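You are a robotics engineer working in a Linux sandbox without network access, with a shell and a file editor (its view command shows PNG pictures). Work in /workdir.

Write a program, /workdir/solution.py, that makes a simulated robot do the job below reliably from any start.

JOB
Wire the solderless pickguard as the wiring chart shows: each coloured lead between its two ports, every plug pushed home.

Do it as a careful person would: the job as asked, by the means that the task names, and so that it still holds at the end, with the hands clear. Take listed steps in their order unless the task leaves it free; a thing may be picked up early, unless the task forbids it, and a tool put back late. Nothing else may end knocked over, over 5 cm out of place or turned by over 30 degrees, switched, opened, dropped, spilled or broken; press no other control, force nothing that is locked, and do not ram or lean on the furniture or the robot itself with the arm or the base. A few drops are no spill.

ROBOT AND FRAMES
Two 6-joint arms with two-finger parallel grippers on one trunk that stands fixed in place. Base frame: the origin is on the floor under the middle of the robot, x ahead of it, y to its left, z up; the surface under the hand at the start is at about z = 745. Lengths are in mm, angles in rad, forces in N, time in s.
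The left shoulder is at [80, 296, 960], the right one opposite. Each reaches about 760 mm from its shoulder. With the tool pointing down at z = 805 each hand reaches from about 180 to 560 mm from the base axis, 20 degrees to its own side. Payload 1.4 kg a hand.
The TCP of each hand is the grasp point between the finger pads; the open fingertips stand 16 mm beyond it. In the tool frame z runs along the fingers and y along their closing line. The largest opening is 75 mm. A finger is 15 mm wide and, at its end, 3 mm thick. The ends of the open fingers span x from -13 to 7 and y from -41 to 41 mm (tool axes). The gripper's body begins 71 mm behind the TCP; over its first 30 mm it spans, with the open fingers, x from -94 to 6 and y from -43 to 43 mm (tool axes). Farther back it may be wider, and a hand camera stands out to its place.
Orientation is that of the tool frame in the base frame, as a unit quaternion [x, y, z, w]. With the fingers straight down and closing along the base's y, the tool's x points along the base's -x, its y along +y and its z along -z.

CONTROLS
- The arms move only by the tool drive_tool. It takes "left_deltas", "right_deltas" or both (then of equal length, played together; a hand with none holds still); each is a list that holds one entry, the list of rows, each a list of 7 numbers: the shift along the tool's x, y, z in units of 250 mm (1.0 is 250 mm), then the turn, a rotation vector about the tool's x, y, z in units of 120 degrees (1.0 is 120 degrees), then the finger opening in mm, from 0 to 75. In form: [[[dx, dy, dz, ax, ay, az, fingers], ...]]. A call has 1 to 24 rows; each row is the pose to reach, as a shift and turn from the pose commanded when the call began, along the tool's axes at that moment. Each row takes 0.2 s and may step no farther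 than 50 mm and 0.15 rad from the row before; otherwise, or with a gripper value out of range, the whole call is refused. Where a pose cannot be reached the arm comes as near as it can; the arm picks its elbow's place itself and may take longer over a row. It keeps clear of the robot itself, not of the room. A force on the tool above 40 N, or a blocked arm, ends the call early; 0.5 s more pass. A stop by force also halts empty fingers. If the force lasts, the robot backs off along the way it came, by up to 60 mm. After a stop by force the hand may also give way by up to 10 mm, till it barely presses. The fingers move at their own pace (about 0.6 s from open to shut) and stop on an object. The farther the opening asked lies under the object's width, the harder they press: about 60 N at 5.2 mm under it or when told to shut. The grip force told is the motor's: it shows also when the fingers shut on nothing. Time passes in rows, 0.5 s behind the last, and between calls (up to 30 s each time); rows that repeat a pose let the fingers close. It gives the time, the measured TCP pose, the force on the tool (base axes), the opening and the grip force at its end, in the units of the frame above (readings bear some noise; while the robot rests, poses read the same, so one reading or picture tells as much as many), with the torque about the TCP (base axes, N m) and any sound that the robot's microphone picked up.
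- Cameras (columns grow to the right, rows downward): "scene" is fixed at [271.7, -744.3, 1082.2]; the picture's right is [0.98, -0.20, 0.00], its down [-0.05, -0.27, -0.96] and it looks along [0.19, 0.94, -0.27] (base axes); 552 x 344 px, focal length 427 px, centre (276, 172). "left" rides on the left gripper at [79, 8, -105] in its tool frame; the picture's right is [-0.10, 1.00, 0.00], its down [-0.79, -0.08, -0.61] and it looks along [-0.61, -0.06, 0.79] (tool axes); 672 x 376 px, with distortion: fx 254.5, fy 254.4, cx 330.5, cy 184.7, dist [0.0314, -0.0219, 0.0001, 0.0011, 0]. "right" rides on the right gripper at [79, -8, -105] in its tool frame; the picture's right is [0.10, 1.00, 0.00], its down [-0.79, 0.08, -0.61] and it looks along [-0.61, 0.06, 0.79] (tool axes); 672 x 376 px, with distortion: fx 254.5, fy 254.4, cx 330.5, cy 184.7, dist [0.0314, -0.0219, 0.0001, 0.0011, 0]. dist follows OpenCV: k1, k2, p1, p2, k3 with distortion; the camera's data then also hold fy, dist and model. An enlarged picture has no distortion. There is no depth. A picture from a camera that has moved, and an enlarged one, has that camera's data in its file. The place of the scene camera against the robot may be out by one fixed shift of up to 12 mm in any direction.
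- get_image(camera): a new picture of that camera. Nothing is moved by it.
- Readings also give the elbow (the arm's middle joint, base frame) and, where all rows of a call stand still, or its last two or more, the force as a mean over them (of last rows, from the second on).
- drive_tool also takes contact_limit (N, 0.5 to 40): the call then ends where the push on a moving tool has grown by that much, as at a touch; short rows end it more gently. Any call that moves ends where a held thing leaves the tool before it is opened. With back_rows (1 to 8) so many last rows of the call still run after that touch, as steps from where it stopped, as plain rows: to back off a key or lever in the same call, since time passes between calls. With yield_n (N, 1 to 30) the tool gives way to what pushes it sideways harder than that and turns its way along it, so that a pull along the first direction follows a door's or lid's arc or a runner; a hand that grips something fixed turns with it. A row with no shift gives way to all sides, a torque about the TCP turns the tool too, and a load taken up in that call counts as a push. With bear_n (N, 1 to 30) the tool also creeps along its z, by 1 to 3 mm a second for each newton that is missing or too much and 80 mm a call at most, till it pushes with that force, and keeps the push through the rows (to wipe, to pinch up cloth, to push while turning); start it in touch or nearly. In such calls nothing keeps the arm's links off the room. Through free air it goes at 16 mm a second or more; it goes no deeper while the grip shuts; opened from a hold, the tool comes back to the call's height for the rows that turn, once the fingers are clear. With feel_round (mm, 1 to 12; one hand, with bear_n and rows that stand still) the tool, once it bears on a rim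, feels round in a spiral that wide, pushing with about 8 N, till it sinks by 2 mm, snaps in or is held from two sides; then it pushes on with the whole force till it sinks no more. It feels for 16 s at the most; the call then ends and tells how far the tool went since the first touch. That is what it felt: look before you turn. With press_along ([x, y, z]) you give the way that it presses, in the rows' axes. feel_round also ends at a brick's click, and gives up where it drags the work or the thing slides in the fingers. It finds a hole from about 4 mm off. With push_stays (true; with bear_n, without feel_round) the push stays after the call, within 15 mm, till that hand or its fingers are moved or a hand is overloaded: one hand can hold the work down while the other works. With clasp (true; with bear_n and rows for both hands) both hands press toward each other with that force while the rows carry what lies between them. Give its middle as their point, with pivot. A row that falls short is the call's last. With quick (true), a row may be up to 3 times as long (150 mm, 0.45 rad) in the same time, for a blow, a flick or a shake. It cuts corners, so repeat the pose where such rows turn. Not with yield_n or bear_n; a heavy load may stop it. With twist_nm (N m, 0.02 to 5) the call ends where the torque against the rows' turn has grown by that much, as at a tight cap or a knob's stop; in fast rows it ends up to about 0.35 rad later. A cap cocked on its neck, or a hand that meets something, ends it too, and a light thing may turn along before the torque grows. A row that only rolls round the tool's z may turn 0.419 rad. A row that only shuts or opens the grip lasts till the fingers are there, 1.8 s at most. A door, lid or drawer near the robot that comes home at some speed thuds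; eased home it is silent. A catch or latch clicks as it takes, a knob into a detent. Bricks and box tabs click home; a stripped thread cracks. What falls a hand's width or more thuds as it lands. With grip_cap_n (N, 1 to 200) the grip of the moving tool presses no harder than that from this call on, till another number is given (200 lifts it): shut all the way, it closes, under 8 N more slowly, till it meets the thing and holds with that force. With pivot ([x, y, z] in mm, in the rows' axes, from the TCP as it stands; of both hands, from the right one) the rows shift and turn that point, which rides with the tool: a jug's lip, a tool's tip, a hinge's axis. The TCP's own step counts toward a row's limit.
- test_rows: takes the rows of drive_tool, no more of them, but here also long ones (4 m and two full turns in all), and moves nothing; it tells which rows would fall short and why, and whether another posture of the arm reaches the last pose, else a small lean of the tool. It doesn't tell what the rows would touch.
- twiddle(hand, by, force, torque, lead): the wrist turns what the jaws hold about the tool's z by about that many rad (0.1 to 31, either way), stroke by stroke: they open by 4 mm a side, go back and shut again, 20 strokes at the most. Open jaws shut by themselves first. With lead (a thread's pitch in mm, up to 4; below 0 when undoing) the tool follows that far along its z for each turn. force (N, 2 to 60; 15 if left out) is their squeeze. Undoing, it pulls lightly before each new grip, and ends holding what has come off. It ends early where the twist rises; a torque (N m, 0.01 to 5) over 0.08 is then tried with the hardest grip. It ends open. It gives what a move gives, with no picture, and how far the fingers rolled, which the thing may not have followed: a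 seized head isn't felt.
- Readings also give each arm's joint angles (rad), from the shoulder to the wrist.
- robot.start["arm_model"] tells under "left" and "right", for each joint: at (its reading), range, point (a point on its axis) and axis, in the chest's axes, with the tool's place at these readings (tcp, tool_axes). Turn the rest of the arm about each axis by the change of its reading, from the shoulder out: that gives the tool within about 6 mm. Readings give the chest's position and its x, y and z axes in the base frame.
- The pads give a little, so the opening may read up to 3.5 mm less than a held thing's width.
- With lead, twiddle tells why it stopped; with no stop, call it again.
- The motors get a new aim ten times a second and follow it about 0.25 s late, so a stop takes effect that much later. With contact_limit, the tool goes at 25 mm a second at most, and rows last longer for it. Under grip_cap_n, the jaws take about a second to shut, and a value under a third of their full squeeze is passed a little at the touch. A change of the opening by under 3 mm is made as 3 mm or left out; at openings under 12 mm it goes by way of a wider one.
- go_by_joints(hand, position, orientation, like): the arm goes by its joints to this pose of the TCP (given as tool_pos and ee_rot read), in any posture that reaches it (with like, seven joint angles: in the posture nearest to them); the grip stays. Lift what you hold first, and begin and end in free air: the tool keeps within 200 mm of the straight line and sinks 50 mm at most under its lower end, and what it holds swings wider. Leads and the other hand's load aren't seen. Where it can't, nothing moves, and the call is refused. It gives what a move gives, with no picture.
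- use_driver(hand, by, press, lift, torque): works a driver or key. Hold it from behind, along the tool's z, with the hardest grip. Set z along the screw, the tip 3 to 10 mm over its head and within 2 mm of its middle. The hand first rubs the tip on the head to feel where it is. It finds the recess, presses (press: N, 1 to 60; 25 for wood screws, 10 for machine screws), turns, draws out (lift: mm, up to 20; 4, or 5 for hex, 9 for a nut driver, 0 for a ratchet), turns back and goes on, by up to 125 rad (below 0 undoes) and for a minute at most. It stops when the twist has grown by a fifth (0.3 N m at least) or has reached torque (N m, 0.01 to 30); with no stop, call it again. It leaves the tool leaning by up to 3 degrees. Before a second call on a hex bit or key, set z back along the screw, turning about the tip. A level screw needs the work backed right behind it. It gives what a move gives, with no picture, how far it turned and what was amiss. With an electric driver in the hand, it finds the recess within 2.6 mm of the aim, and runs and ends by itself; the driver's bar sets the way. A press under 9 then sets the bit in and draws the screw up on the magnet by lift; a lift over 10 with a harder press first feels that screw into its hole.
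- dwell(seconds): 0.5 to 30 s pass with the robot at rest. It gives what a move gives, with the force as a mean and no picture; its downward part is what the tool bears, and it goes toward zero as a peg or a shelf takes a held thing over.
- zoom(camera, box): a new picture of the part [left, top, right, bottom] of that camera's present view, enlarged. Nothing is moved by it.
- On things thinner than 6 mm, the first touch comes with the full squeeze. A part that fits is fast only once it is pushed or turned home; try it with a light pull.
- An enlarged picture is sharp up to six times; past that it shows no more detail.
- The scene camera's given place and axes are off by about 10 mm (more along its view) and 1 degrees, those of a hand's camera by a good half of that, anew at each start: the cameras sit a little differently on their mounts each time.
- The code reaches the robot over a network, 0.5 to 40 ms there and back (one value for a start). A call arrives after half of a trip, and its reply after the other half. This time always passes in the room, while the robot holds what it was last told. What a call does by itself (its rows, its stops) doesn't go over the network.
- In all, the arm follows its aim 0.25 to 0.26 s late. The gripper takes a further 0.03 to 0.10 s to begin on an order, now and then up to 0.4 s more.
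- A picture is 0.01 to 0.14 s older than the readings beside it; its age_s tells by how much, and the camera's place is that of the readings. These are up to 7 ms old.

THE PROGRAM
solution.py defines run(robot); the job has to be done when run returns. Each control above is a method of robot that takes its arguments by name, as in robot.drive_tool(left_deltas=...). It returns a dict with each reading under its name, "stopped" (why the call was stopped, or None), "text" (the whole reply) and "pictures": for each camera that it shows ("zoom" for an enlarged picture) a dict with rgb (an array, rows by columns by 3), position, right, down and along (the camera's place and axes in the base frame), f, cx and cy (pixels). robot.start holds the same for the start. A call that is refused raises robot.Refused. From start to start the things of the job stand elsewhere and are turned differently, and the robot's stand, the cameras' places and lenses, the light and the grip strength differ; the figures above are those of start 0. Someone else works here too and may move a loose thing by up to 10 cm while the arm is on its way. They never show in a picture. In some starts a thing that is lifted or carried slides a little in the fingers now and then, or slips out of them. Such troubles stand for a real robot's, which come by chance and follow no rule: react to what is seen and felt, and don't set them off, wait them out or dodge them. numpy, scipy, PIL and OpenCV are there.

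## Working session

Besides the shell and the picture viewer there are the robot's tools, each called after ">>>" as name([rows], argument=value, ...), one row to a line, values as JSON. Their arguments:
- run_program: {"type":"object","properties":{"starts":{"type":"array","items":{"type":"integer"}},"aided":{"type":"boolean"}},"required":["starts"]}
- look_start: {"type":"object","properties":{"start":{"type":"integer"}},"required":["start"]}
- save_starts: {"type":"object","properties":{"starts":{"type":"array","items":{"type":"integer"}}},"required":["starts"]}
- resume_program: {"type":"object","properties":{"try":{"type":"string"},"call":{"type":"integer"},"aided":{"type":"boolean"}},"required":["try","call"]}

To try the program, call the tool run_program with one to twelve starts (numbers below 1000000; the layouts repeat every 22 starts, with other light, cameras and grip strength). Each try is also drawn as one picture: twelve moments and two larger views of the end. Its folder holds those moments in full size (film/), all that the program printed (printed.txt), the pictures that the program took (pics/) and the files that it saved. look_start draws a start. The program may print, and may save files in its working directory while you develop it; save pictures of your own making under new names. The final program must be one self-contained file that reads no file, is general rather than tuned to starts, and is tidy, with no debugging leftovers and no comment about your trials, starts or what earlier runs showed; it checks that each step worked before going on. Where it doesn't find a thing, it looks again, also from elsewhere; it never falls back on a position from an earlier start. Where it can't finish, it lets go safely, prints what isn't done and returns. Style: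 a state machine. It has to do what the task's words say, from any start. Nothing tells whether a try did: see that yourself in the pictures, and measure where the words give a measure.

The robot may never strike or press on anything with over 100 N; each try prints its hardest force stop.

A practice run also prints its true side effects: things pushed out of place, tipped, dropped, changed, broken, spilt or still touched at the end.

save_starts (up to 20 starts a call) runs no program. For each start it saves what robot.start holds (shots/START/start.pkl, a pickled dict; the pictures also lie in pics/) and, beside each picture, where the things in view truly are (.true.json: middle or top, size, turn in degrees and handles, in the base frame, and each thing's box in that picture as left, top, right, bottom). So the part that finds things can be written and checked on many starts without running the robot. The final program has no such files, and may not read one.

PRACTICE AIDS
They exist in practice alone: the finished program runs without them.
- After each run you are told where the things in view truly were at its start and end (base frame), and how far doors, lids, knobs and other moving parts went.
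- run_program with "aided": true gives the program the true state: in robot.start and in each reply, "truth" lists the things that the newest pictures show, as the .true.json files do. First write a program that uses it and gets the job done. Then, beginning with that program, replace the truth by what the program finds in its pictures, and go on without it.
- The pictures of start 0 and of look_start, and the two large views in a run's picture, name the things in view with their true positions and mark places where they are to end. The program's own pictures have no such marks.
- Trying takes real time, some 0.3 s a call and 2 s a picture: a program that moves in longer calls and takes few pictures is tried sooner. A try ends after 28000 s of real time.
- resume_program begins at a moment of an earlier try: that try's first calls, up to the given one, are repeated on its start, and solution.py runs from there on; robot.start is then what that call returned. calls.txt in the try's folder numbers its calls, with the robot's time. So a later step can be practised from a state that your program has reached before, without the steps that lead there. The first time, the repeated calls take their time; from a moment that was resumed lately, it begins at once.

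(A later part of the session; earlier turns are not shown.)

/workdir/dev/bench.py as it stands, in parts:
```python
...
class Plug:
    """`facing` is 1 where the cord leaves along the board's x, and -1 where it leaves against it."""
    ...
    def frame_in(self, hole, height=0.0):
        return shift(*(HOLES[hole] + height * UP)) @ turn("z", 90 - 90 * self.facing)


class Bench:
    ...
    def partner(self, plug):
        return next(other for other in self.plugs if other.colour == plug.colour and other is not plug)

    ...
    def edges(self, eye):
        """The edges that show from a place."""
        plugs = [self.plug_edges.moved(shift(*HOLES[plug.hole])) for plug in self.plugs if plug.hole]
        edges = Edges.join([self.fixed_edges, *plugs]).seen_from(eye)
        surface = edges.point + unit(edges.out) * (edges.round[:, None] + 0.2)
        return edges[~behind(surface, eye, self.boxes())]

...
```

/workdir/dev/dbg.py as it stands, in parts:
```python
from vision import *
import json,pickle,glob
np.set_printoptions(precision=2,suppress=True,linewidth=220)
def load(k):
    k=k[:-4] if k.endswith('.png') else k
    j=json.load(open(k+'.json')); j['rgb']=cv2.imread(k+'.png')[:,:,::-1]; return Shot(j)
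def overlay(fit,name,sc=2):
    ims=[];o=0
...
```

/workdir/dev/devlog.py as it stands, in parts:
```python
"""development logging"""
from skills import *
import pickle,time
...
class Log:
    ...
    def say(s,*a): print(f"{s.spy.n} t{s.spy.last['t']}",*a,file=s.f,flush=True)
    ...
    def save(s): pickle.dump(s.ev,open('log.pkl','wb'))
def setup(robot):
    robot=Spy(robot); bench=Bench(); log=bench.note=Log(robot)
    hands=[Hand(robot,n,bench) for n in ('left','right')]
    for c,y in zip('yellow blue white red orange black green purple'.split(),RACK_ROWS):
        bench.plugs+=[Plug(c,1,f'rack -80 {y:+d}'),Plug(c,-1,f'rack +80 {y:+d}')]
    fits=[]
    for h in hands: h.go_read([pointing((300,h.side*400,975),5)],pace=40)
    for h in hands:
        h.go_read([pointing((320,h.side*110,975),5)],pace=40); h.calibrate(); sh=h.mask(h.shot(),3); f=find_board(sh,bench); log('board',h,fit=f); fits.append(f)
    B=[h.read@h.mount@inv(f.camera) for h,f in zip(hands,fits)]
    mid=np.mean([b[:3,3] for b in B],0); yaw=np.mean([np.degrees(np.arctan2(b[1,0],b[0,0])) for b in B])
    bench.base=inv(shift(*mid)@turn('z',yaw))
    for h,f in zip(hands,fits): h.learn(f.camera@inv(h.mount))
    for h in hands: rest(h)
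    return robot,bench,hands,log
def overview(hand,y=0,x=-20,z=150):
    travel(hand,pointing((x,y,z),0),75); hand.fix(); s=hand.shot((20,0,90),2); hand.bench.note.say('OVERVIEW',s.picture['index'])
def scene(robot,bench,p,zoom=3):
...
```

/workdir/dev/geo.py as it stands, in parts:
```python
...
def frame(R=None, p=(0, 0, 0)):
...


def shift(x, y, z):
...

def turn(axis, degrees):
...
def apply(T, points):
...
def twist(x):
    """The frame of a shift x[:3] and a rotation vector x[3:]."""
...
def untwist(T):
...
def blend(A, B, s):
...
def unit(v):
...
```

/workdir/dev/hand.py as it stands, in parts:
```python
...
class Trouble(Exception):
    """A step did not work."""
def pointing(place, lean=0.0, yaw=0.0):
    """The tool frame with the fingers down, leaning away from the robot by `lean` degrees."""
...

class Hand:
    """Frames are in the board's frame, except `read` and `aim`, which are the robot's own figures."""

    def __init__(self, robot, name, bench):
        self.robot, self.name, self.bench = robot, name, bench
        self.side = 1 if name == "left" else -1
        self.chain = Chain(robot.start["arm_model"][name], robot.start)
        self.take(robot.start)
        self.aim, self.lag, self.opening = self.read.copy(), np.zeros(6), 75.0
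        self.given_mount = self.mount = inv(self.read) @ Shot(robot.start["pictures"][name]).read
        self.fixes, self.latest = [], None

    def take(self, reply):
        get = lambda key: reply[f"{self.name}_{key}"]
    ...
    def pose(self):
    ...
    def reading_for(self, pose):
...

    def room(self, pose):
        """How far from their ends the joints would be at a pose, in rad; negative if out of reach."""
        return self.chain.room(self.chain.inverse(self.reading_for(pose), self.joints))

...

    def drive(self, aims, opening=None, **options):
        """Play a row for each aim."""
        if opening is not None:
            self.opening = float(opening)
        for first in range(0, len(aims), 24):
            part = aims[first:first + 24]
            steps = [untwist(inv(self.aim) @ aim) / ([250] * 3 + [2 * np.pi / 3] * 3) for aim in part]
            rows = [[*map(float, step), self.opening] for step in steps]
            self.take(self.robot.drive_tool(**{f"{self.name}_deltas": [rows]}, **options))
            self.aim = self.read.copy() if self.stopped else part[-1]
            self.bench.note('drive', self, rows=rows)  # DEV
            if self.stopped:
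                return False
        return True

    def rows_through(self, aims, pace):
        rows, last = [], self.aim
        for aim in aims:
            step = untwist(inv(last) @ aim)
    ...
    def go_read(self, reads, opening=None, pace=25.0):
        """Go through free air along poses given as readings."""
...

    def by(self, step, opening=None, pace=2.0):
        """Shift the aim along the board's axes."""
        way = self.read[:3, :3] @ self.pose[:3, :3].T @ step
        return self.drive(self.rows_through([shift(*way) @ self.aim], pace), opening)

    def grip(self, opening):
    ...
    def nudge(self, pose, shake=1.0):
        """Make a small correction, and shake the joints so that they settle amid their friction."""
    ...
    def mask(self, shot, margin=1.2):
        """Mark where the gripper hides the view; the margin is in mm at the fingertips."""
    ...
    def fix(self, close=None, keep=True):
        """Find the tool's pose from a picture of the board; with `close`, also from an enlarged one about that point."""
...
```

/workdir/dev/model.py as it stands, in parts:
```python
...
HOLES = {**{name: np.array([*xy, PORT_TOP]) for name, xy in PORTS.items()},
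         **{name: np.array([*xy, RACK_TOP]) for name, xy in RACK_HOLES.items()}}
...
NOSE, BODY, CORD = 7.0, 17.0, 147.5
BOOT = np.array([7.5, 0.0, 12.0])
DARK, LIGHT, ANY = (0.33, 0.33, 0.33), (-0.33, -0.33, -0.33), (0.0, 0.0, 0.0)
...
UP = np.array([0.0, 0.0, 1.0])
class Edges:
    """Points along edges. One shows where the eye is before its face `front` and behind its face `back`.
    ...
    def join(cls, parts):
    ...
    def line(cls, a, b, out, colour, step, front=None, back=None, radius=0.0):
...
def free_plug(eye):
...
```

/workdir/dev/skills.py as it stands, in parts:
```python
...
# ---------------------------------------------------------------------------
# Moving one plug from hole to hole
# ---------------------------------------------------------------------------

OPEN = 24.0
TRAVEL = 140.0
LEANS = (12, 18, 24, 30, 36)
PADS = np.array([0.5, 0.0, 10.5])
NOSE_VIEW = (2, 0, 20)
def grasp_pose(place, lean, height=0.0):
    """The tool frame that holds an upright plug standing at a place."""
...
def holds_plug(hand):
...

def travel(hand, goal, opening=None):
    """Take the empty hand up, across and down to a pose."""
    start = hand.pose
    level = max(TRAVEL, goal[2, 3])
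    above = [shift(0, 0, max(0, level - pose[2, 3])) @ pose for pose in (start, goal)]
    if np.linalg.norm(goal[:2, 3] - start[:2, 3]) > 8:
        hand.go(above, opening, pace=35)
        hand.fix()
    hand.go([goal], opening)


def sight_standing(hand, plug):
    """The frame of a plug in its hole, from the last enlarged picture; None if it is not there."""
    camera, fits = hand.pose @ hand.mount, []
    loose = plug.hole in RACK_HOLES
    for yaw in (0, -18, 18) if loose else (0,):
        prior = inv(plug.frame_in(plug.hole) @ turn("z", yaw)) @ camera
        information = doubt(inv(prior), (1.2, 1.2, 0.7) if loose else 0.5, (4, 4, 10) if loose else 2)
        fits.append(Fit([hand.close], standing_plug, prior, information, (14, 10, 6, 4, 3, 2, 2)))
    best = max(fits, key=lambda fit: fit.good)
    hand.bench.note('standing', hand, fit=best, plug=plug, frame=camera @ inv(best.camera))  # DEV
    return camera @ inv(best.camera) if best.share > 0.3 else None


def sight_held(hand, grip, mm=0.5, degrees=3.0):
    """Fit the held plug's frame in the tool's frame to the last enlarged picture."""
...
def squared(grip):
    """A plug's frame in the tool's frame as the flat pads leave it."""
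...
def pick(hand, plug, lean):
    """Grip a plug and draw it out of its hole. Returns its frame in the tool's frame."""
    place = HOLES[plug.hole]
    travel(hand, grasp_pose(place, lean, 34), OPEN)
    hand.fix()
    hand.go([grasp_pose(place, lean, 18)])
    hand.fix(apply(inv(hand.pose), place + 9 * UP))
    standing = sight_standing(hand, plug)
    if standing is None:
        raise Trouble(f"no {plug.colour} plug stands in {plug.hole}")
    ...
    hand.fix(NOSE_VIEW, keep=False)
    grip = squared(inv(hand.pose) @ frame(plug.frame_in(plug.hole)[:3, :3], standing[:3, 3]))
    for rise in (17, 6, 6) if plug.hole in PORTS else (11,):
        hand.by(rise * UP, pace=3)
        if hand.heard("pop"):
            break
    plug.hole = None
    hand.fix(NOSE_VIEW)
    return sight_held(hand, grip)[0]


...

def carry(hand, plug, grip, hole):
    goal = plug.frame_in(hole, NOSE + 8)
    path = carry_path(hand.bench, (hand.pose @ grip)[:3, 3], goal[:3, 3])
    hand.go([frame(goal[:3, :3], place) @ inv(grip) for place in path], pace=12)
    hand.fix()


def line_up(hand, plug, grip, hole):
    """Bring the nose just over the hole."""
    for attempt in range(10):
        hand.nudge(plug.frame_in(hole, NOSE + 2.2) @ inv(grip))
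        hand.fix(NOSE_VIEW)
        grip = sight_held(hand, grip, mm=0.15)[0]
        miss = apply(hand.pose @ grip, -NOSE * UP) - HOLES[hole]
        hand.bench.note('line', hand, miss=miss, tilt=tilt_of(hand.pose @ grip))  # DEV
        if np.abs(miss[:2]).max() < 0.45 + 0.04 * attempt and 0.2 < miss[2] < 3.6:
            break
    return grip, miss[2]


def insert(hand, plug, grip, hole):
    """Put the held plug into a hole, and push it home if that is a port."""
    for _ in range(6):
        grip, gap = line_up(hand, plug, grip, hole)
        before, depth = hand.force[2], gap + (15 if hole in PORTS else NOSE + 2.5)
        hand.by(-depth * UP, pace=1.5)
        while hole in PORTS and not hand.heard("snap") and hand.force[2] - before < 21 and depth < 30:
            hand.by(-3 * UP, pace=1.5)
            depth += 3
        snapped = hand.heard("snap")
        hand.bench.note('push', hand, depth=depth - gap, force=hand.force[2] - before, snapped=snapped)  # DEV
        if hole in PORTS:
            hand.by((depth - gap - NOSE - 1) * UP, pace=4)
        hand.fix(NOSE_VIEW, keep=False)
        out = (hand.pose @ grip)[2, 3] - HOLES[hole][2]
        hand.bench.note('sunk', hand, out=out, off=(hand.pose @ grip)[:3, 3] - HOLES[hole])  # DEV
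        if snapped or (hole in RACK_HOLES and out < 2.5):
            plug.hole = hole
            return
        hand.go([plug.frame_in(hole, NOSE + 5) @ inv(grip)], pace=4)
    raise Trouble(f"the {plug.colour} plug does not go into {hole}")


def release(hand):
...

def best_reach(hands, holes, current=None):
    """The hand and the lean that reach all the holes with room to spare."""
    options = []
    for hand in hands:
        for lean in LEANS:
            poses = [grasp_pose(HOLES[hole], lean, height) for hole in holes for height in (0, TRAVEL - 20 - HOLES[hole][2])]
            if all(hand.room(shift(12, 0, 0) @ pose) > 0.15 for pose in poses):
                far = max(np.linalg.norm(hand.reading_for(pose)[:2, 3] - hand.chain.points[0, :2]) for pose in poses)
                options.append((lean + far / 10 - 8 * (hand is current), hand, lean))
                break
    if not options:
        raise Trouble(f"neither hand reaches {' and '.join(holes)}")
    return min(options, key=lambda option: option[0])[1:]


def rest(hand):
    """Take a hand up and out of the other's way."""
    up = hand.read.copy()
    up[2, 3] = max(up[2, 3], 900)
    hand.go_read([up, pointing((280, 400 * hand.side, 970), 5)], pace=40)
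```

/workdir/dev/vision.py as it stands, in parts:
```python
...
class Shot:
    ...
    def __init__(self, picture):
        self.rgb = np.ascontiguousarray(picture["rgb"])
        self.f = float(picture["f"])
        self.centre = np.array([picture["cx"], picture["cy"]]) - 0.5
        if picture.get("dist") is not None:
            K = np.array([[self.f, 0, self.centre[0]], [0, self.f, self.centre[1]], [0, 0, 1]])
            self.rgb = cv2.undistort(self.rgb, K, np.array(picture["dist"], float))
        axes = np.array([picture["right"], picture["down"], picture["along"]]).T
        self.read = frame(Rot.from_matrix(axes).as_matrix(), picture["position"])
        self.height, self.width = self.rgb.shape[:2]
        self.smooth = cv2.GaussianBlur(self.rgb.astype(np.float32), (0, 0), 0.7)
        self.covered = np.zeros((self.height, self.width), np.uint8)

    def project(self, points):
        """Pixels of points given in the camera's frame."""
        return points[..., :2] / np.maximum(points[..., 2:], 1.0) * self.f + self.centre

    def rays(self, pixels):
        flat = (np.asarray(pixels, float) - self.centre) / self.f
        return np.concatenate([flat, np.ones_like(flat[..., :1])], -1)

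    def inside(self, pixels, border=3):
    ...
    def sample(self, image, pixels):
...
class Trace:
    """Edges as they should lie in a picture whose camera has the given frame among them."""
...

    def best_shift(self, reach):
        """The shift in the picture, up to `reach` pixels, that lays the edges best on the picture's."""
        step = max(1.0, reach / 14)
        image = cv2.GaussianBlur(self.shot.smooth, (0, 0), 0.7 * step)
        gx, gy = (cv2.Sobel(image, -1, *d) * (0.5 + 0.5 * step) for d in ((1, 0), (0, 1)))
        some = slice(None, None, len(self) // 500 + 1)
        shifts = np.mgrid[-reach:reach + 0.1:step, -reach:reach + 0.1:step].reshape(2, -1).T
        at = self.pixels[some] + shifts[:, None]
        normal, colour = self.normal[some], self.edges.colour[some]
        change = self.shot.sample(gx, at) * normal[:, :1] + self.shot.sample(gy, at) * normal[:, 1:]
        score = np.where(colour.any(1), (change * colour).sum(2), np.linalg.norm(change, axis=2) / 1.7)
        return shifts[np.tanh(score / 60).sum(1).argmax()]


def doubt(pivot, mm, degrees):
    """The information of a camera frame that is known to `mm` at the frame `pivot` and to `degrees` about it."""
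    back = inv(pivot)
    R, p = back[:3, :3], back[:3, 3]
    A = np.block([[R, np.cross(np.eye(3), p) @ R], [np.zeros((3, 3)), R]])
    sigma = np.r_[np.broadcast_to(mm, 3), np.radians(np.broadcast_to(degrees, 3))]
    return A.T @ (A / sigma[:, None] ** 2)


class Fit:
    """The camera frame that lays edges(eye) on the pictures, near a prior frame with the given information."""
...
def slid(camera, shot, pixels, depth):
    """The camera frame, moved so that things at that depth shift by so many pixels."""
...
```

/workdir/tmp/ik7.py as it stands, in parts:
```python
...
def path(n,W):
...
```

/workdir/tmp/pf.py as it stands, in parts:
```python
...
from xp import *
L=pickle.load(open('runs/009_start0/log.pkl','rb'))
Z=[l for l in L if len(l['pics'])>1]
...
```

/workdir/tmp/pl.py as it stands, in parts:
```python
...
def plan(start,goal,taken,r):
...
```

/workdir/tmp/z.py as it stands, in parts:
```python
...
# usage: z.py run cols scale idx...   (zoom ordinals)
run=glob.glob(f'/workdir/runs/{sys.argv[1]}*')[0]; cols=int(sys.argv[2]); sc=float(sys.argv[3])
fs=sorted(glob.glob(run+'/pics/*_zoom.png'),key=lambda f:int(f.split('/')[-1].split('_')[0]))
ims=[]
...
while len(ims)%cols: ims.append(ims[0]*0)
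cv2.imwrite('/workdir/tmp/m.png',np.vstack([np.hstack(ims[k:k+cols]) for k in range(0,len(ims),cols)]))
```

```bash
cd /workdir/dev; python3 - <<'E'
s=open('hand.py').read()
old=s[s.index("    def drive(self, aims"):s.index("    def by(self, step")]
new='''    def drive(self, aims, opening=None, **options):
        """Play a row for each aim."""
        if opening is not None:
            self.opening = float(opening)
        return play({self: aims}, **options)

    def rows_through(self, aims, pace):
        return rows_through({self: aims}, pace)[self]

    def go(self, poses, opening=None, pace=25.0):
        if opening is not None:
            self.opening = float(opening)
        go_together({self: poses}, pace)

    def go_base(self, poses, opening=None, pace=40.0):
        self.go([self.bench.base @ pose for pose in poses], opening, pace)

'''
s=s.replace(old,new)
s=s.replace('''class Hand:
''','''def play(moves, **options):
    """Play a row for each aim in `moves`, a list of aims for each hand. Tells whether all were played."""
    lead = next(iter(moves))
    for first in range(0, len(moves[lead]), 24):
        parts = {hand: aims[first:first + 24] for hand, aims in moves.items()}
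        rows = {f"{hand.name}_deltas": [[hand.row(aim) for aim in part]] for hand, part in parts.items()}
        reply = lead.robot.drive_tool(**rows, **options)
        for hand, part in parts.items():
            hand.take(reply)
            hand.aim = hand.read.copy() if hand.stopped else part[-1]
        lead.bench.note('drive', lead, rows=rows)  # DEV
        if lead.stopped:
            return False
    return True


def rows_through(moves, pace):
    """Fill in rows between the aims, as many for each hand."""
    rows = {hand: [] for hand in moves}
    for aims in zip(*moves.values()):
        starts = [rows[hand][-1] if rows[hand] else hand.aim for hand in moves]
        steps = np.array([untwist(inv(start) @ aim) for start, aim in zip(starts, aims)])
        n = int((np.linalg.norm(steps.reshape(-1, 2, 3), axis=2) / (pace, 0.11)).max()) + 1
        for hand, start, aim in zip(moves, starts, aims):
            rows[hand] += [blend(start, aim, (k + 1) / n) for k in range(n)]
    return rows


def go_together(moves, pace=25.0):
    """Take one hand or both through free air along poses."""
    aims = {hand: [hand.reading_for(pose) @ twist(hand.lag) for pose in poses] for hand, poses in moves.items()}
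    done = play(rows_through(aims, pace))
    for hand in moves:
        if not done:
            raise Trouble(f"the {hand.name} hand was stopped: {hand.stopped}")
        hand.lag += 0.25 * np.clip(untwist(inv(hand.read) @ hand.aim) - hand.lag, -hand.MAX_LAG, hand.MAX_LAG)


class Hand:
''')
s=s.replace('''own figures."""

''','''own figures."""

    MAX_LAG = np.array([10, 10, 10, 0.05, 0.05, 0.05])

''')
s=s.replace('''    # Moving

''','''    # Moving

    def row(self, aim):
        step = untwist(inv(self.aim) @ aim) / ([250] * 3 + [2 * np.pi / 3] * 3)
        return [*map(float, step), self.opening]

''')
open('hand.py','w').write(s)
s=open('vision.py').read()
old=s[s.index("    def best_shift"):s.index("def doubt")]
new='''    def match(self, reach, step):
        """How well the edges can be laid on the picture's by a shift of up to `reach` pixels, and that shift."""
        gx, gy = self.shot.slopes(step)
        some = slice(None, None, len(self) // 400 + 1)
        shifts = np.mgrid[-reach:reach + 0.1:step, -reach:reach + 0.1:step].reshape(2, -1).T
        at = self.pixels[some] + shifts[:, None]
        normal, colour = self.normal[some].astype(np.float32), self.edges.colour[some].astype(np.float32)
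        change = self.shot.sample(gx, at) * normal[:, :1] + self.shot.sample(gy, at) * normal[:, 1:]
        score = np.where(colour.any(1), (change * colour).sum(2), np.linalg.norm(change, axis=2) / 1.7)
        score = np.tanh(score / 60).mean(1)
        return score.max(), shifts[score.argmax()]

    def best_shift(self, reach):
        return self.match(reach, max(1.0, reach / 14))[1]


'''
s=s.replace(old,new)
s=s.replace('''        self.covered = np.zeros((self.height, self.width), np.uint8)
''','''        self.covered = np.zeros((self.height, self.width), np.uint8)
        self.known_slopes = {}

    def slopes(self, step):
        """The change of colour along the columns and the rows, over about so many pixels."""
        if step not in self.known_slopes:
            image = cv2.GaussianBlur(self.smooth, (0, 0), 0.7 * step)
            self.known_slopes[step] = [cv2.Sobel(image, -1, *d) * float(0.5 + 0.5 * step) for d in ((1, 0), (0, 1))]
        return self.known_slopes[step]
''')
open('vision.py','w').write(s)
s=open('skills.py').read()
old=s[s.index("def rest(hand)"):]
new='''def rest(hand):
    """Take a hand up and out of the other's way."""
    up = inv(hand.bench.base) @ hand.pose
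    up[2, 3] = max(up[2, 3], 880)
    hand.go_base([up, pointing((290, 330 * hand.side, 990), 20)])
'''
s=s.replace(old,new)
open('skills.py','w').write(s)
s=open('devlog.py').read()
s=s.replace('from skills import *','from pair import *').replace('go_read(','go_base(').replace("h.mask(h.shot(),3)","h.mask(h.shot(),3)")
open('devlog.py','w').write(s)
E
cat > pair.py <<'E'
from skills import *

# ---------------------------------------------------------------------------
# Taking both plugs of a lead, one in each hand
# ---------------------------------------------------------------------------

BEND = 21.0
APART = 104.0


def upright_grip(lean):
    """A plug's frame in the tool's frame, with its cord leading away from the camera."""
    return inv(grasp_pose(np.zeros(3), lean))


def hanging_from(held):
    """The frame of the plug that hangs from a held one."""
    way = held[:3, 0]
    bend = np.arccos(-way[2])
    out, drop = 2 * BEND * np.sin(bend / 2), CORD - 2 * BEND * (1 - np.cos(bend / 2))
    boot = apply(held, BOOT) + out * unit(way * (1, 1, 0)) - drop * UP
    R = Rot.from_rotvec(bend * unit(np.cross(way, -UP))).as_matrix() @ held[:3, :3] @ np.diag([-1, -1, 1])
    return frame(R, boot - R @ BOOT)


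def lift_clear(hand, other):
    """Raise the held plug till the other one, in a rack or loose, has come away and hangs from it."""
    start, poses = hand.pose, []
    boot = apply(start @ hand.hold, BOOT)
    if other.hole:
        centre = apply(other.frame_in(other.hole), BOOT)
        out = unit((boot - centre) * (1, 1, 0))
        for degrees, radius in ((15, 141), (30, 138), (45, 136), (62, 135), (70, 175)):
            a = np.radians(degrees)
            poses.append(shift(*(centre + radius * (np.cos(a) * out + np.sin(a) * UP) - boot)) @ start)
    else:
        poses.append(shift(0, 0, 150) @ start)
    poses = [pose @ turn("y", -3 * k) for k, pose in enumerate(poses)]
    other.hole = None
    hand.go(poses, pace=12)
    hand.go([shift(0, 0, 70) @ poses[-1] @ turn("y", -15)], pace=20)


def present(holder):
    """Hold the lead high, so that the top of the hanging plug faces the other hand."""
    s = holder.side
    heading = -8 if holder.hold[0, 0] < 0 else 18
    holder.go_base([pointing((460, 170 * s, 1315), 78, heading * s) @ turn("z", 65 * s)], pace=25)


def hanging_plug(eye):
    """The edges that show of a plug with the first piece of its cord."""
    side = unit(np.cross((1, 0, 0), eye - BOOT))
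    cord = [Edges.line(BOOT + (3, 0, 0), BOOT + (13, 0, 0), s * side, ANY, 0.6, radius=1.1) for s in (-1, 1)]
    return Edges.join([free_plug(eye), *cord])


def sight_hanging(hand, expected, reach, turns=(0,)):
    """The frame, in the tool's frame, of a hanging plug within `reach` mm of where it is expected; or None."""
    middle = apply(expected, (0, 0, 7))
    depth = apply(inv(hand.mount), middle)[2]
    shot = hand.mask(hand.shot(middle, np.clip(0.72 * depth / (reach + 14), 2, 5.5)))
    pixel, starts = shot.f / depth, []
    for degrees in turns:
        for scale in (0.88, 1.0, 1.13) if reach > 15 else (1.0,):
            camera = inv(expected @ shift(*BOOT) @ turn("x", degrees) @ shift(*-BOOT)) @ hand.mount
            camera = camera @ shift(*(apply(inv(camera), (0, 0, 7)) * (1 - scale)))
            trace = Trace(shot, hanging_plug(camera[:3, 3])[::2], camera)
            if len(trace) > 20:
                score, pixels = trace.match(reach * pixel, round(0.9 * pixel))
                starts.append((score, slid(camera, shot, pixels, depth * scale)))
    fits = []
    for _, start in sorted(starts, key=lambda item: -item[0])[:4]:
        information = doubt(inv(start) @ shift(0, 0, 7), 12, (15, 6, 6))
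        fits.append(Fit([shot], hanging_plug, start, information, (10, 8, 6, 4, 3, 2, 2)))
    best = max(fits, key=lambda fit: fit.good, default=None)
    if best is not None:  # DEV
        hand.bench.note('hanging', hand, fit=best, frame=hand.mount @ inv(best.camera), expected=expected)  # DEV
    return hand.mount @ inv(best.camera) if best is not None and best.share > 0.45 else None


def catch(hand, hanging, lean):
    """Grip the plug that hangs at about the given frame, from its top."""
    wanted = upright_grip(lean)
    hand.go([hanging @ inv(wanted) @ shift(0, 0, -70)], 50, pace=40)
    seen = sight_hanging(hand, inv(hand.pose) @ hanging, 32, (0, -20, 20, -40, 40))
    for attempt, back in enumerate((32, 0, 0, 0, 0, 0)):
        if seen is None:
            raise Trouble("no plug is seen hanging from the lead")
        miss = apply(seen, 10.5 * UP) - PADS
        if attempt >= 2 and (np.abs(miss) < (1.3, 2.5, 1.0)).all():
            break
        hanging = hand.pose @ seen
        goal = hanging @ inv(wanted) @ shift(0, 0, -back) if attempt < 2 else hand.pose @ shift(*miss)
        if attempt < 2:
            hand.go([goal], 36, pace=12)
        else:
            hand.nudge(goal, 0.5)
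        seen = sight_hanging(hand, inv(hand.pose) @ hanging, 10)
    hand.grip(0)
    if seen is None or not holds_plug(hand):
        raise Trouble("the fingers did not close on the hanging plug")
    hand.close = hand.shot(NOSE_VIEW, 5.5)
    hand.hold = sight_held(hand, squared(seen), 1.5, 6)[0]


def beside(hand, place, tilt):
    """The pose that holds the hand's plug at a place, with the hand tilted to its own side."""
    return shift(*place) @ turn("x", -tilt * hand.side) @ inv(hand.hold)


def bring_down(holder, catcher, first, hole):
    """Take both plugs down to the board: the first hand's over the hole, the other's beside it."""
    s, base = holder.side, holder.bench.base
    second = catcher if first is holder else holder
    poses = {holder: [base @ pointing((460, 150 * s, 1220), 65, -15 * s) @ turn("z", 10 * s)],
             catcher: [base @ pointing((460, 55 * s, 1160), 85, 40 * s)]}
    for height, tilt in ((65, 14), (36, 0)):
        poses[first].append(beside(first, HOLES[hole] + height * UP, tilt))
        poses[second].append(beside(second, HOLES[hole] + (0, APART * second.side, height + 14), 32 - tilt / 2))
    go_together(poses, pace=25)
E
python3 - <<'E'
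s=open('/workdir/dev/hand.py').read()
s=s.replace("        self.fixes, self.latest = [], None\n","        self.fixes, self.latest = [], None\n        self.hold = None\n")
open('/workdir/dev/hand.py','w').write(s)
E
cd /workdir; cat > solution.py <<'E'
import sys; sys.path.insert(0,'/workdir/dev')
from devlog import *
def tr(r,c): return [(t['name'],t['centre'],t.get('yaw'),t.get('tilt')) for t in r.get('truth',[]) if t['name']==c+' plug']
CH=dict(white=('NECK','SELECTOR N'),yellow=('MIDDLE','SELECTOR M'),red=('BRIDGE','SELECTOR B'),blue=('SELECTOR OUT','VOLUME IN'),green=('VOLUME TONE','TREBLE IN'),orange=('TREBLE OUT','BASS'),purple=('VOLUME OUT','JACK SIG'),black=('BATTERY','JACK 9V'))
def run(robot):
    robot,bench,(L,R),log=setup(robot)
    try:
      for c in ('white','black'):
        p=next(p for p in bench.plugs if (p.colour,p.facing)==(c,1)); q=bench.partner(p)
        H,K=(L,R) if HOLES[p.hole][1]>0 else (R,L)
        holes=dict(zip((R,L),sorted(CH[c],key=lambda h:HOLES[h][1])))
        lean={h:best_reach([h],[holes[h]])[1] for h in (L,R)}; log.say(c,list(lean.values()))
        H.hold=pick(H,p,lean[H]); lift_clear(H,q); present(H)
        q.facing=1
        catch(K,hanging_from(H.pose@H.hold),min(lean[K],24))
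        scene(robot,bench,H.pose[:3,3]-(0,0,80),1.5)
        bring_down(H,K,K,holes[K])
        scene(robot,bench,HOLES[holes[K]]+(0,0,40),2)
        K.fix(); H.fix()
        carry(K,q,K.hold,holes[K]); insert(K,q,K.hold,holes[K]); release(K); rest(K)
        H.fix(); carry(H,p,H.hold,holes[H]); insert(H,p,H.hold,holes[H]); release(H); overview(H,y=HOLES[holes[H]][1]/2,x=-40); rest(H)
    finally: log.save()
E
```

```text
(no output)
```

>>> run_program(starts=[0])

```text
start 0: the program crashed; ended at 13 s after 10 calls; force stops 0; side effects: none; picture: runs/014_start0/film.png
truly, at the start (base frame, mm): white lead middle [420.0, 326.0, 759.0]; white plug middle [340.0, 326.0, 758.0], turned 0.0 degrees; white plug middle [500.0, 326.0, 758.0], turned 180.0 degrees; yellow lead middle [420.0, 250.0, 759.0]; yellow plug middle [340.0, 250.0, 758.0], turned 0.0 degrees; yellow plug middle [500.0, 250.0, 758.0], turned 180.0 degrees; red lead middle [420.0, 364.0, 759.0]; red plug middle [340.0, 364.0, 758.0], turned 0.0 degrees; red plug middle [500.0, 364.0, 758.0], turned 180.0 degrees; blue lead middle [420.0, 288.0, 759.0]; blue plug middle [340.0, 288.0, 758.0], turned 0.0 degrees; blue plug middle [500.0, 288.0, 758.0], turned 180.0 degrees; green lead middle [420.0, -236.0, 759.0]; green plug middle [340.0, -236.0, 758.0], turned 0.0 degrees; green plug middle [500.0, -236.0, 758.0], turned 180.0 degrees; orange lead middle [420.0, -160.0, 759.0]
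truly, at the end (base frame, mm): white lead middle [420.0, 326.0, 759.0]; white plug middle [340.0, 326.0, 758.0], turned 0.0 degrees; white plug middle [500.0, 326.0, 758.0], turned 180.0 degrees; yellow lead middle [420.0, 250.0, 759.0]; yellow plug middle [340.0, 250.0, 758.0], turned 0.0 degrees; yellow plug middle [500.0, 250.0, 758.0], turned 180.0 degrees; red lead middle [420.0, 364.0, 759.0]; red plug middle [340.0, 364.0, 758.0], turned 0.0 degrees; red plug middle [500.0, 364.0, 758.0], turned 180.0 degrees; blue lead middle [420.0, 288.0, 759.0]; blue plug middle [340.0, 288.0, 758.0], turned 0.0 degrees; blue plug middle [500.0, 288.0, 758.0], turned 180.0 degrees; green lead middle [420.0, -236.0, 759.0]; green plug middle [340.0, -236.0, 758.0], turned 0.0 degrees; green plug middle [500.0, -236.0, 758.0], turned 180.0 degrees; orange lead middle [420.0, -160.0, 759.0]
Traceback (most recent call last):
  File "solution.py", line 12, in run
    lean={h:best_reach([h],[holes[h]])[1] for h in (L,R)}; log.say(c,list(lean.values()))
            ~~~~~~~~~~^^^^^^^^^^^^^^^^
  File "/workdir/dev/skills.py", line 168, in best_reach
    raise Trouble(f"neither hand reaches {' and '.join(holes)}")
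hand.Trouble: neither hand reaches NECK
```

```bash
cd /workdir/dev; python3 - <<'E'
s=open('skills.py').read()
old=s[s.index("def travel("):s.index("def sight_standing")]
new='''def raised(pose):
    """A pose lifted to the height for travel; the hand leans more, as its wrist needs that."""
    rise = max(0, TRAVEL - pose[2, 3])
    return shift(0, 0, rise) @ pose @ turn("y", -min(12, rise / 6))


def travel(hand, goal, opening=None):
    """Take the empty hand up, across and down to a pose."""
    start = hand.pose
    if np.linalg.norm(goal[:2, 3] - start[:2, 3]) > 8:
        hand.go([raised(start), raised(goal)], opening, pace=35)
        hand.fix()
    hand.go([goal], opening)


'''
s=s.replace(old,new)
s=s[:s.index("def best_reach")]+'''def rest(hand):
    """Take a hand up and out of the other's way."""
    hand.go([raised(hand.pose), hand.bench.base @ pointing((290, 330 * hand.side, 990), 20)], pace=40)
'''
s=s.replace("LEANS = (12, 18, 24, 30, 36)\n","")
open('skills.py','w').write(s)
s=open('devlog.py').read()
s=s.replace('from pair import *','from plan import *')
open('devlog.py','w').write(s)
E
cat > plan.py <<'E'
import heapq
from functools import lru_cache
from pair import *

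# ---------------------------------------------------------------------------
# Planning. Where a hand cannot reach a port, it puts its plug into a free one
# for the time being, and the plugs are then moved on one at a time.
# ---------------------------------------------------------------------------

CHART = {
    "white": ("NECK", "SELECTOR N"), "yellow": ("MIDDLE", "SELECTOR M"), "red": ("BRIDGE", "SELECTOR B"),
    "blue": ("SELECTOR OUT", "VOLUME IN"), "green": ("VOLUME TONE", "TREBLE IN"), "orange": ("TREBLE OUT", "BASS"),
    "purple": ("VOLUME OUT", "JACK SIG"), "black": ("BATTERY", "JACK 9V"),
}
LEANS, CATCH_LEAN = (12, 16, 20, 24, 28, 32), 24
UNDER = {}


def least_lean(hand, place):
    """The least lean with which a hand works at a place; None if it is out of reach."""
    for lean in LEANS:
        if all(hand.room(shift(8, 0, 0) @ grasp_pose(place, lean, height)) > 0.12 for height in (36, 0)):
            return lean
    return None


@lru_cache(None)
def spans(a, b):
    """Whether the cord is long enough for plugs in two ports, with a loop that turns it back."""
    offset, radius = HOLES[a] - HOLES[b], 9.0
    across = abs(offset[1]) - 2 * radius
    return np.hypot(offset[0], across) + radius * (np.pi if across > 0 else 4.5) < CORD - 8


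class Planner:
    def __init__(self, hands):
        self.hands = hands
        self.lean = {(hand, port): least_lean(hand, HOLES[port]) for hand in hands for port in PORTS}

    def mover(self, a, b):
        """The lean and the hand that take a plug from one port to another; None if neither hand can."""
        options = [(max(self.lean[hand, a], self.lean[hand, b]), -hand.side * hand.away(HOLES[a] + HOLES[b]), k)
                   for k, hand in enumerate(self.hands) if self.lean[hand, a] and self.lean[hand, b]]
        return (min(options)[0], self.hands[min(options)[2]]) if options else None

    @lru_cache(None)
    def walks(self, goal, taken, covered):
        """For each pair of ports that a lead's plugs may stand in: the cost of going on to the goal, and the next pair."""
        best, queue = {}, [(0.0, goal, goal), (0.0, goal[::-1], goal)]
        while queue:
            cost, pair, after = heapq.heappop(queue)
            if pair in best:
                continue
            best[pair] = cost, after
            for port in PORTS:
                for k in (0, 1):
                    moved, fixed = pair[k], pair[1 - k]
                    if port not in taken and port not in pair and spans(port, fixed) and self.mover(port, moved):
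                        crosses = (PORTS[port][1] > PORTS[fixed][1]) != (PORTS[moved][1] > PORTS[fixed][1])
                        step = 1 + 1.2 * crosses + 3 * (moved in covered) + self.mover(port, moved)[0] / 100
                        heapq.heappush(queue, (cost + step, (fixed, port) if k else (port, fixed), pair))
        return best

    def first_ports(self, colour, taken, covered, limits):
        """The cost of wiring a lead, and the ports that the left and the right hand put its plugs into first."""
        options = [(99.0, None)]
        for pair, (cost, _) in self.walks(CHART[colour], taken, covered).items():
            leans = [self.lean[hand, port] for hand, port in zip(self.hands, pair)]
            if all(lean and lean <= limit for lean, limit in zip(leans, limits)):
                crosses = PORTS[pair[0]][1] < PORTS[pair[1]][1]
                options.append((cost + 1.2 * crosses + 3 * len(covered & set(pair)) + sum(leans) / 100, pair))
        return min(options, key=lambda option: option[0])

    @lru_cache(None)
    def order(self, leads):
        """The least cost of wiring the leads, given as colours with the side of their rack, and the order for it."""
        done = set(CHART) - {colour for colour, _ in leads}
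        taken = frozenset(port for colour in done for port in CHART[colour])
        covered = frozenset(port for colour in done for port in UNDER.get(colour, ()))
        options = []
        for lead in sorted(leads):
            limits = (LEANS[-1], CATCH_LEAN)[::lead[1]]
            cost, pair = self.first_ports(lead[0], taken, covered, limits)
            later, rest_of_order = self.order(leads - {lead})
            options.append((cost + later, [(lead[0], pair), *rest_of_order]))
        return min(options, key=lambda option: option[0], default=(0.0, []))
E
python3 - <<'E'
s=open('/workdir/dev/hand.py').read()
s=s.replace('''    def room(self, pose):''','''    def away(self, place):
        return apply(inv(self.bench.base), place / 2)[1]

    def room(self, pose):''')
open('/workdir/dev/hand.py','w').write(s)
E
cd ..; cat > tmp/pl2.py <<'E'
import sys,pickle,time; sys.path.insert(0,'/workdir/dev')
import plan
from plan import *
class Rb: start=pickle.load(open('shots/0/start.pkl','rb'))
if len(sys.argv)>1: plan.UNDER.update(red=('MIDDLE',),blue=('BRIDGE',),green=('VOLUME IN','VOLUME OUT'),purple=('BATTERY',))
for x,y in ((420,45),(470,-5),(470,45),(470,-105),(420,-105),(370,45),(470,-55),(370,-55),(420,95),(470,95)):
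    b=Bench(); b.base=inv(shift(x,y,739)); hs=[Hand(Rb,n,b) for n in('left','right')]
    t=time.time(); P=Planner(hs); t1=time.time()
    leads=frozenset((c,1 if k<4 else -1) for k,c in enumerate('yellow blue white red orange black green purple'.split()))
    c,o=P.order(leads); print(x,y,'%.1f'%c,'%.1f %.1f s'%(t1-t,time.time()-t1))
    print('    ',' | '.join(f"{c} {'ok' if p and set(p)==set(CHART[c]) else p}" for c,p in o))
E
python3 tmp/pl2.py; python3 tmp/pl2.py u
```

```text
420 45 4.2 0.2 17.8 s
     black ('BRIDGE', 'JACK 9V') | blue ok | green ok | yellow ok | orange ok | purple ok | white ('SELECTOR N', 'SELECTOR B') | red ok
470 -5 4.4 0.3 16.7 s
     black ('VOLUME IN', 'JACK 9V') | orange ok | blue ok | yellow ok | green ok | purple ok | white ('SELECTOR N', 'SELECTOR B') | red ok
470 45 5.4 0.4 17.0 s
     white ('SELECTOR N', 'VOLUME IN') | black ('TREBLE IN', 'JACK 9V') | blue ok | red ok | green ok | orange ok | yellow ('SELECTOR M', 'VOLUME OUT') | purple ok
470 -105 11.2 0.6 12.2 s
     white ok | black ('SELECTOR M', 'BRIDGE') | orange ('SELECTOR OUT', 'TREBLE OUT') | blue ok | purple ('SELECTOR B', 'TREBLE IN') | green ('SELECTOR B', 'TREBLE IN') | red ok | yellow ok
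420 -105 5.8 0.5 14.6 s
     black ('VOLUME IN', 'JACK 9V') | blue ok | orange ('VOLUME TONE', 'BASS') | red ok | purple ('VOLUME TONE', 'JACK SIG') | green ok | white ok | yellow ok
370 45 2.1 0.1 18.9 s
     black ok | blue ok | green ok | white ok | orange ok | purple ok | red ok | yellow ok
470 -55 5.7 0.4 15.6 s
     orange ('VOLUME TONE', 'BASS') | red ok | green ok | yellow ok | white ok | black ('VOLUME IN', 'JACK 9V') | purple ('VOLUME IN', 'JACK SIG') | blue ok
370 -55 3.1 0.2 17.2 s
     orange ok | black ('BRIDGE', 'JACK 9V') | blue ok | green ok | purple ok | red ok | white ok | yellow ok
420 95 4.3 0.3 17.7 s
     black ok | white ('SELECTOR N', 'VOLUME IN') | yellow ('SELECTOR M', 'VOLUME IN') | blue ok | green ok | orange ok | purple ok | red ok
470 95 6.7 0.4 15.8 s
     black ('TREBLE IN', 'JACK 9V') | orange ok | purple ok | white ('SELECTOR N', 'VOLUME IN') | blue ok | red ('SELECTOR B', 'TREBLE IN') | yellow ('SELECTOR M', 'VOLUME TONE') | green ok
420 45 4.2 0.2 18.5 s
     black ('BRIDGE', 'JACK 9V') | orange ok | purple ok | yellow ok | red ok | white ('SELECTOR N', 'SELECTOR OUT') | blue ok | green ok
470 -5 4.4 0.3 16.9 s
     black ('VOLUME IN', 'JACK 9V') | orange ok | purple ok | yellow ok | red ok | white ('SELECTOR N', 'SELECTOR OUT') | blue ok | green ok
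470 45 5.4 0.4 17.0 s
     yellow ('SELECTOR M', 'VOLUME IN') | black ('TREBLE IN', 'JACK 9V') | orange ok | red ok | purple ok | white ('SELECTOR N', 'VOLUME IN') | blue ok | green ok
470 -105 14.2 0.5 12.2 s
     white ok | black ('SELECTOR M', 'BRIDGE') | orange ('SELECTOR OUT', 'TREBLE OUT') | purple ('SELECTOR B', 'TREBLE IN') | green ('SELECTOR B', 'TREBLE IN') | yellow ok | red ok | blue ok
420 -105 5.8 0.5 15.1 s
     black ('VOLUME IN', 'JACK 9V') | orange ('VOLUME TONE', 'BASS') | purple ('VOLUME IN', 'JACK SIG') | white ok | yellow ok | red ok | blue ok | green ok
370 45 2.1 0.1 19.1 s
     black ok | orange ok | purple ok | white ok | yellow ok | red ok | blue ok | green ok
470 -55 5.7 0.4 15.8 s
     black ('VOLUME IN', 'JACK 9V') | orange ('VOLUME TONE', 'BASS') | yellow ok | red ok | white ok | blue ok | purple ('VOLUME TONE', 'JACK SIG') | green ok
370 -55 3.1 0.2 18.1 s
     orange ok | black ('BRIDGE', 'JACK 9V') | purple ok | white ok | yellow ok | red ok | blue ok | green ok
420 95 4.3 0.3 17.7 s
     black ok | white ('SELECTOR N', 'VOLUME IN') | yellow ('SELECTOR M', 'VOLUME IN') | orange ok | purple ok | red ok | blue ok | green ok
470 95 6.7 0.4 15.6 s
     orange ok | white ('SELECTOR N', 'VOLUME IN') | black ('TREBLE IN', 'JACK 9V') | purple ok | yellow ('SELECTOR M', 'VOLUME TONE') | red ('SELECTOR B', 'TREBLE IN') | blue ok | green ok
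```

```bash
cd /workdir/dev; python3 - <<'E'
s=open('plan.py').read()
s=s.replace("    def mover(self","    @lru_cache(None)\n    def mover(self")
open('plan.py','w').write(s)
s=open('skills.py').read()
s=s.replace('''Returns its frame in the tool's frame."""''','''"""''').replace('''of its hole. """''','''of its hole."""''')
s=s.replace("    return sight_held(hand, grip)[0]\n","    hand.hold = sight_held(hand, grip)[0]\n")
s=s.replace("def carry(hand, plug, grip, hole):\n","def carry(hand, plug, hole):\n    grip = hand.hold\n")
s=s.replace("def line_up(hand, plug, grip, hole):","def line_up(hand, plug, hole):")
s=s.replace("        hand.nudge(plug.frame_in(hole, NOSE + 2.2) @ inv(grip))","        hand.nudge(plug.frame_in(hole, NOSE + 2.2) @ inv(hand.hold))")
s=s.replace("        grip = sight_held(hand, grip, mm=0.15)[0]\n","        grip = hand.hold = sight_held(hand, hand.hold, mm=0.15)[0]\n")
s=s.replace("def insert(hand, plug, grip, hole):","def insert(hand, plug, hole):").replace("line_up(hand, plug, grip, hole)","line_up(hand, plug, hole)")
open('skills.py','w').write(s)
E
cd ..; cat > solution.py <<'E'
import sys; sys.path.insert(0,'/workdir/dev')
from devlog import *
def run(robot):
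    robot,bench,(L,R),log=setup(robot)
    P=Planner((L,R))
    UNDER.update(red=('MIDDLE',),blue=('BRIDGE',),green=('VOLUME IN','VOLUME OUT'),purple=('BATTERY',))
    order=P.order(frozenset((p.colour,int(np.sign(HOLES[p.hole][1]))) for p in bench.plugs))[1]; log.say(order)
    try:
      for c,pair in order[:3]:
        p=next(p for p in bench.plugs if (p.colour,p.facing)==(c,1)); q=bench.partner(p)
        H,K=(L,R) if HOLES[p.hole][1]>0 else (R,L)
        holes=dict(zip((L,R),pair)); lean={h:P.lean[h,holes[h]] for h in (L,R)}; log.say('=====',c,pair,list(lean.values()))
        pick(H,p,lean[H]); lift_clear(H,q); present(H)
        q.facing=1
        catch(K,hanging_from(H.pose@H.hold),lean[K])
        scene(robot,bench,H.pose[:3,3]-(0,0,80),1.5)
        bring_down(H,K,K,holes[K])
        scene(robot,bench,HOLES[holes[K]]+(0,0,40),2)
        K.fix(); H.fix()
        carry(K,q,holes[K]); insert(K,q,holes[K]); release(K); rest(K)
        H.fix(); carry(H,p,holes[H]); insert(H,p,holes[H]); release(H); last=H
        while {p.hole,q.hole}!=set(CHART[c]):
            taken=frozenset(x.hole for x in bench.plugs if x.colour!=c and x.hole in PORTS)
            nxt=P.walks(CHART[c],taken,frozenset())[p.hole,q.hole][1]
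            m,to=(p,nxt[0]) if nxt[0]!=p.hole else (q,nxt[1]); l,h=P.mover(m.hole,to); log.say('--- walk',m.hole,to,h.name,l)
            if h is not last: rest(last)
            last=h; pick(h,m,l); carry(h,m,to); insert(h,m,to); release(h)
        overview(last,y=HOLES[p.hole][1]/2,x=-40); rest(last)
    finally: log.save()
E
sed -i 's/pointing((x,y,z),0),75)/pointing((x,y,z),20),75)/' dev/devlog.py
```

```text
(no output)
```

>>> run_program(starts=[0])

```text
start 0: the program crashed; ended at 40 s after 34 calls; force stops 0; side effects: lm orange lead a is still touched; picture: runs/015_start0/film.png
truly, at the start (base frame, mm): white lead middle [420.0, 326.0, 759.0]; white plug middle [340.0, 326.0, 758.0], turned 0.0 degrees; white plug middle [500.0, 326.0, 758.0], turned 180.0 degrees; yellow lead middle [420.0, 250.0, 759.0]; yellow plug middle [340.0, 250.0, 758.0], turned 0.0 degrees; yellow plug middle [500.0, 250.0, 758.0], turned 180.0 degrees; red lead middle [420.0, 364.0, 759.0]; red plug middle [340.0, 364.0, 758.0], turned 0.0 degrees; red plug middle [500.0, 364.0, 758.0], turned 180.0 degrees; blue lead middle [420.0, 288.0, 759.0]; blue plug middle [340.0, 288.0, 758.0], turned 0.0 degrees; blue plug middle [500.0, 288.0, 758.0], turned 180.0 degrees; green lead middle [420.0, -236.0, 759.0]; green plug middle [340.0, -236.0, 758.0], turned 0.0 degrees; green plug middle [500.0, -236.0, 758.0], turned 180.0 degrees; orange lead middle [420.0, -160.0, 759.0]
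truly, at the end (base frame, mm): white lead middle [420.0, 326.0, 759.0]; white plug middle [340.0, 326.0, 758.0], turned 0.0 degrees; white plug middle [500.0, 326.0, 758.0], turned 180.0 degrees; yellow lead middle [420.0, 250.0, 759.0]; yellow plug middle [340.0, 250.0, 758.0], turned 0.0 degrees; yellow plug middle [500.0, 250.0, 758.0], turned 180.0 degrees; red lead middle [420.0, 364.0, 759.0]; red plug middle [340.0, 364.0, 758.0], turned 0.0 degrees; blue lead middle [420.0, 288.0, 759.0]; blue plug middle [340.0, 288.0, 758.0], turned 0.0 degrees; blue plug middle [500.0, 288.0, 758.0], turned 180.0 degrees; green lead middle [420.0, -236.0, 759.0]; green plug middle [340.0, -236.0, 758.0], turned 0.0 degrees; green plug middle [500.0, -236.0, 758.0], turned 180.0 degrees; orange lead middle [485.0, -132.0, 1262.0]; orange plug middle [470.0, -157.0, 1311.0], turned 79.0 degrees
Traceback (most recent call last):
  File "solution.py", line 15, in run
    catch(K,hanging_from(H.pose@H.hold),lean[K])
    ~~~~~^^^^^^^^^^^^^^^^^^^^^^^^^^^^^^^^^^^^^^^
  File "/workdir/dev/pair.py", line 89, in catch
    raise Trouble("no plug is seen hanging from the lead")
hand.Trouble: no plug is seen hanging from the lead
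```

```bash
cd /workdir; cat runs/015*/notes.txt; ls runs/015*/pics | tail -5; cat > tmp/ov.py <<'E'
# overlay logged fits: ov.py run cols scale zoom-ordinals...
import sys,glob; sys.path.insert(0,'/workdir/dev')
from plan import *
from dbg import load
import pickle
run=glob.glob(f'/workdir/runs/{sys.argv[1]}*')[0]; cols=int(sys.argv[2]); sc=float(sys.argv[3])
fs=sorted(glob.glob(run+'/pics/*_zoom.png'),key=lambda f:int(f.split('/')[-1].split('_')[0]))
ev=pickle.load(open(run+'/log.pkl','rb')); ims=[]
for i in map(int,sys.argv[4:]):
    s=load(fs[i]); im=cv2.resize(s.rgb[:,:,::-1],None,fx=sc*672/s.width,fy=sc*672/s.width,interpolation=cv2.INTER_CUBIC); k=sc*672/s.width
    for e in ev:
        if i in e.get('pics',[]):
            fn={'held':held_plug,'standing':standing_plug,'hanging':hanging_plug,'loose':hanging_plug}.get(e['kind'])
            if e['kind']=='fix' and (sc>1.2 or len(e['pics'])>1 and i==e['pics'][1]):
                b=Bench(); b.plugs=[Plug(*p) for p in e['plugs']]; fn=b.edges
            if fn:
                t=Trace(s,fn(e['camera'][:3,3]),e['camera'])
                for p in t.pixels[::2]: cv2.circle(im,tuple((p*k+(k-1)/2).round().astype(int)),1,(0,255,0) if e['kind']=='fix' else (255,0,255),-1)
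    im=cv2.resize(im,(int(672*sc),int(378*sc))); cv2.putText(im,str(i),(5,18),0,.6,(0,255,255),2); ims.append(im)
while len(ims)%cols: ims.append(ims[0]*0)
cv2.imwrite('/workdir/tmp/m.png',np.vstack([np.hstack(ims[k:k+cols]) for k in range(0,len(ims),cols)]))
E
```

```text
4 t6.0 l calibrate [  76.      8.57 -109.77] share 0.91 96 [0]
5 t6.0 l board [-181.77   71.65  340.54] share 0.91 1997 [1]
7 t8.4 r calibrate [ 78.62 -10.03 -97.72] share 0.65 96 [2]
8 t8.4 r board [-190.17 -161.43  326.34] share 0.86 2056 [3]
10 t12.8 [('orange', ('TREBLE OUT', 'BASS')), ('black', ('BATTERY', 'JACK 9V')), ('purple', ('VOLUME OUT', 'JACK SIG')), ('yellow', ('SELECTOR M', 'MIDDLE')), ('red', ('SELECTOR B', 'BRIDGE')), ('white', ('SELECTOR N', 'SELECTOR OUT')), ('blue', ('SELECTOR OUT', 'VOLUME IN')), ('green', ('VOLUME TONE', 'TREBLE IN'))]
10 t12.8 ===== orange ('TREBLE OUT', 'BASS') [12, 12]
12 t15.8 r   fix [ -83.03 -207.01  145.67] jump [-0.36 -1.69  3.05] 0.4 deg share 0.89 1653 [4] w 24.0
14 t17.3 r   fix [ -80.9  -205.25   69.09] jump [-0.1   0.27 -1.85] 0.3 deg share 0.87 1184 [5] w 24.0
17 t18.4 r   fix [ -80.6  -206.02   52.14] jump [-0.06  0.28  0.09] 0.1 deg share 0.83 1051 [6, 7] w 24.0
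17 t18.4 r     standing ('orange', 1, 'rack -80 -205') [ -81.73 -205.3    15.22] up [-0.07 -0.86] yaw 1 share 0.66 179 [7]
19 t19.8 r   fix [ -82.81 -207.24   34.99] jump [ 0.82 -1.41 -0.21] 0.2 deg share 0.85 838 [8] w 24.0
21 t22.5 r   fix [ -84.45 -204.03   35.69] jump [-0.59  0.45 -0.  ] 0.1 deg share 0.84 862 [9] w 24.0
23 t25.2 r   fix [ -83.74 -205.44   35.34] jump [ 0.24 -0.74 -0.18] 0.1 deg share 0.84 854 [10] w 24.0
26 t26.7 r   fix [ -83.73 -205.41   35.3 ] jump [ 0.01  0.13 -0.04] 0.0 deg share 0.82 863 [11, 12] w 10.9
29 t28.2 r   fix [ -82.74 -205.01   44.5 ] jump [-0.24  0.46 -0.23] 0.1 deg share 0.83 987 [13, 14] w 10.9
29 t28.2 r     held  [ 1.03 -0.01 20.42] up [-10.34   0.04] yaw 180 share 0.71 112 [14]
34 t40.4 l     hanging  [-28.29  11.97 113.95] up [ -9.87 -18.36] yaw 179 share 0.36 247 [15]
032_zoom.png
033_zoom.json
033_zoom.png
040_zoom.json
040_zoom.png
```

```bash
cd /workdir; python3 tmp/ov.py 015 1 1.5 15; python3 -c "
import pickle,numpy as np
np.set_printoptions(precision=2,suppress=True)
e=pickle.load(open('runs/015_start0/log.pkl','rb'))[-1]; print(e['expected'],e['frame'])"
```

```text
[[-0.98 -0.   -0.2   0.2 ]
 [-0.    1.    0.01 -2.14]
 [ 0.2   0.01 -0.98 92.66]
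 [ 0.    0.    0.    1.  ]] [[ -0.98  -0.05  -0.17 -28.29]
 [  0.01   0.95  -0.32  11.97]
 [  0.18  -0.32  -0.93 113.95]
 [  0.     0.     0.     1.  ]]
```

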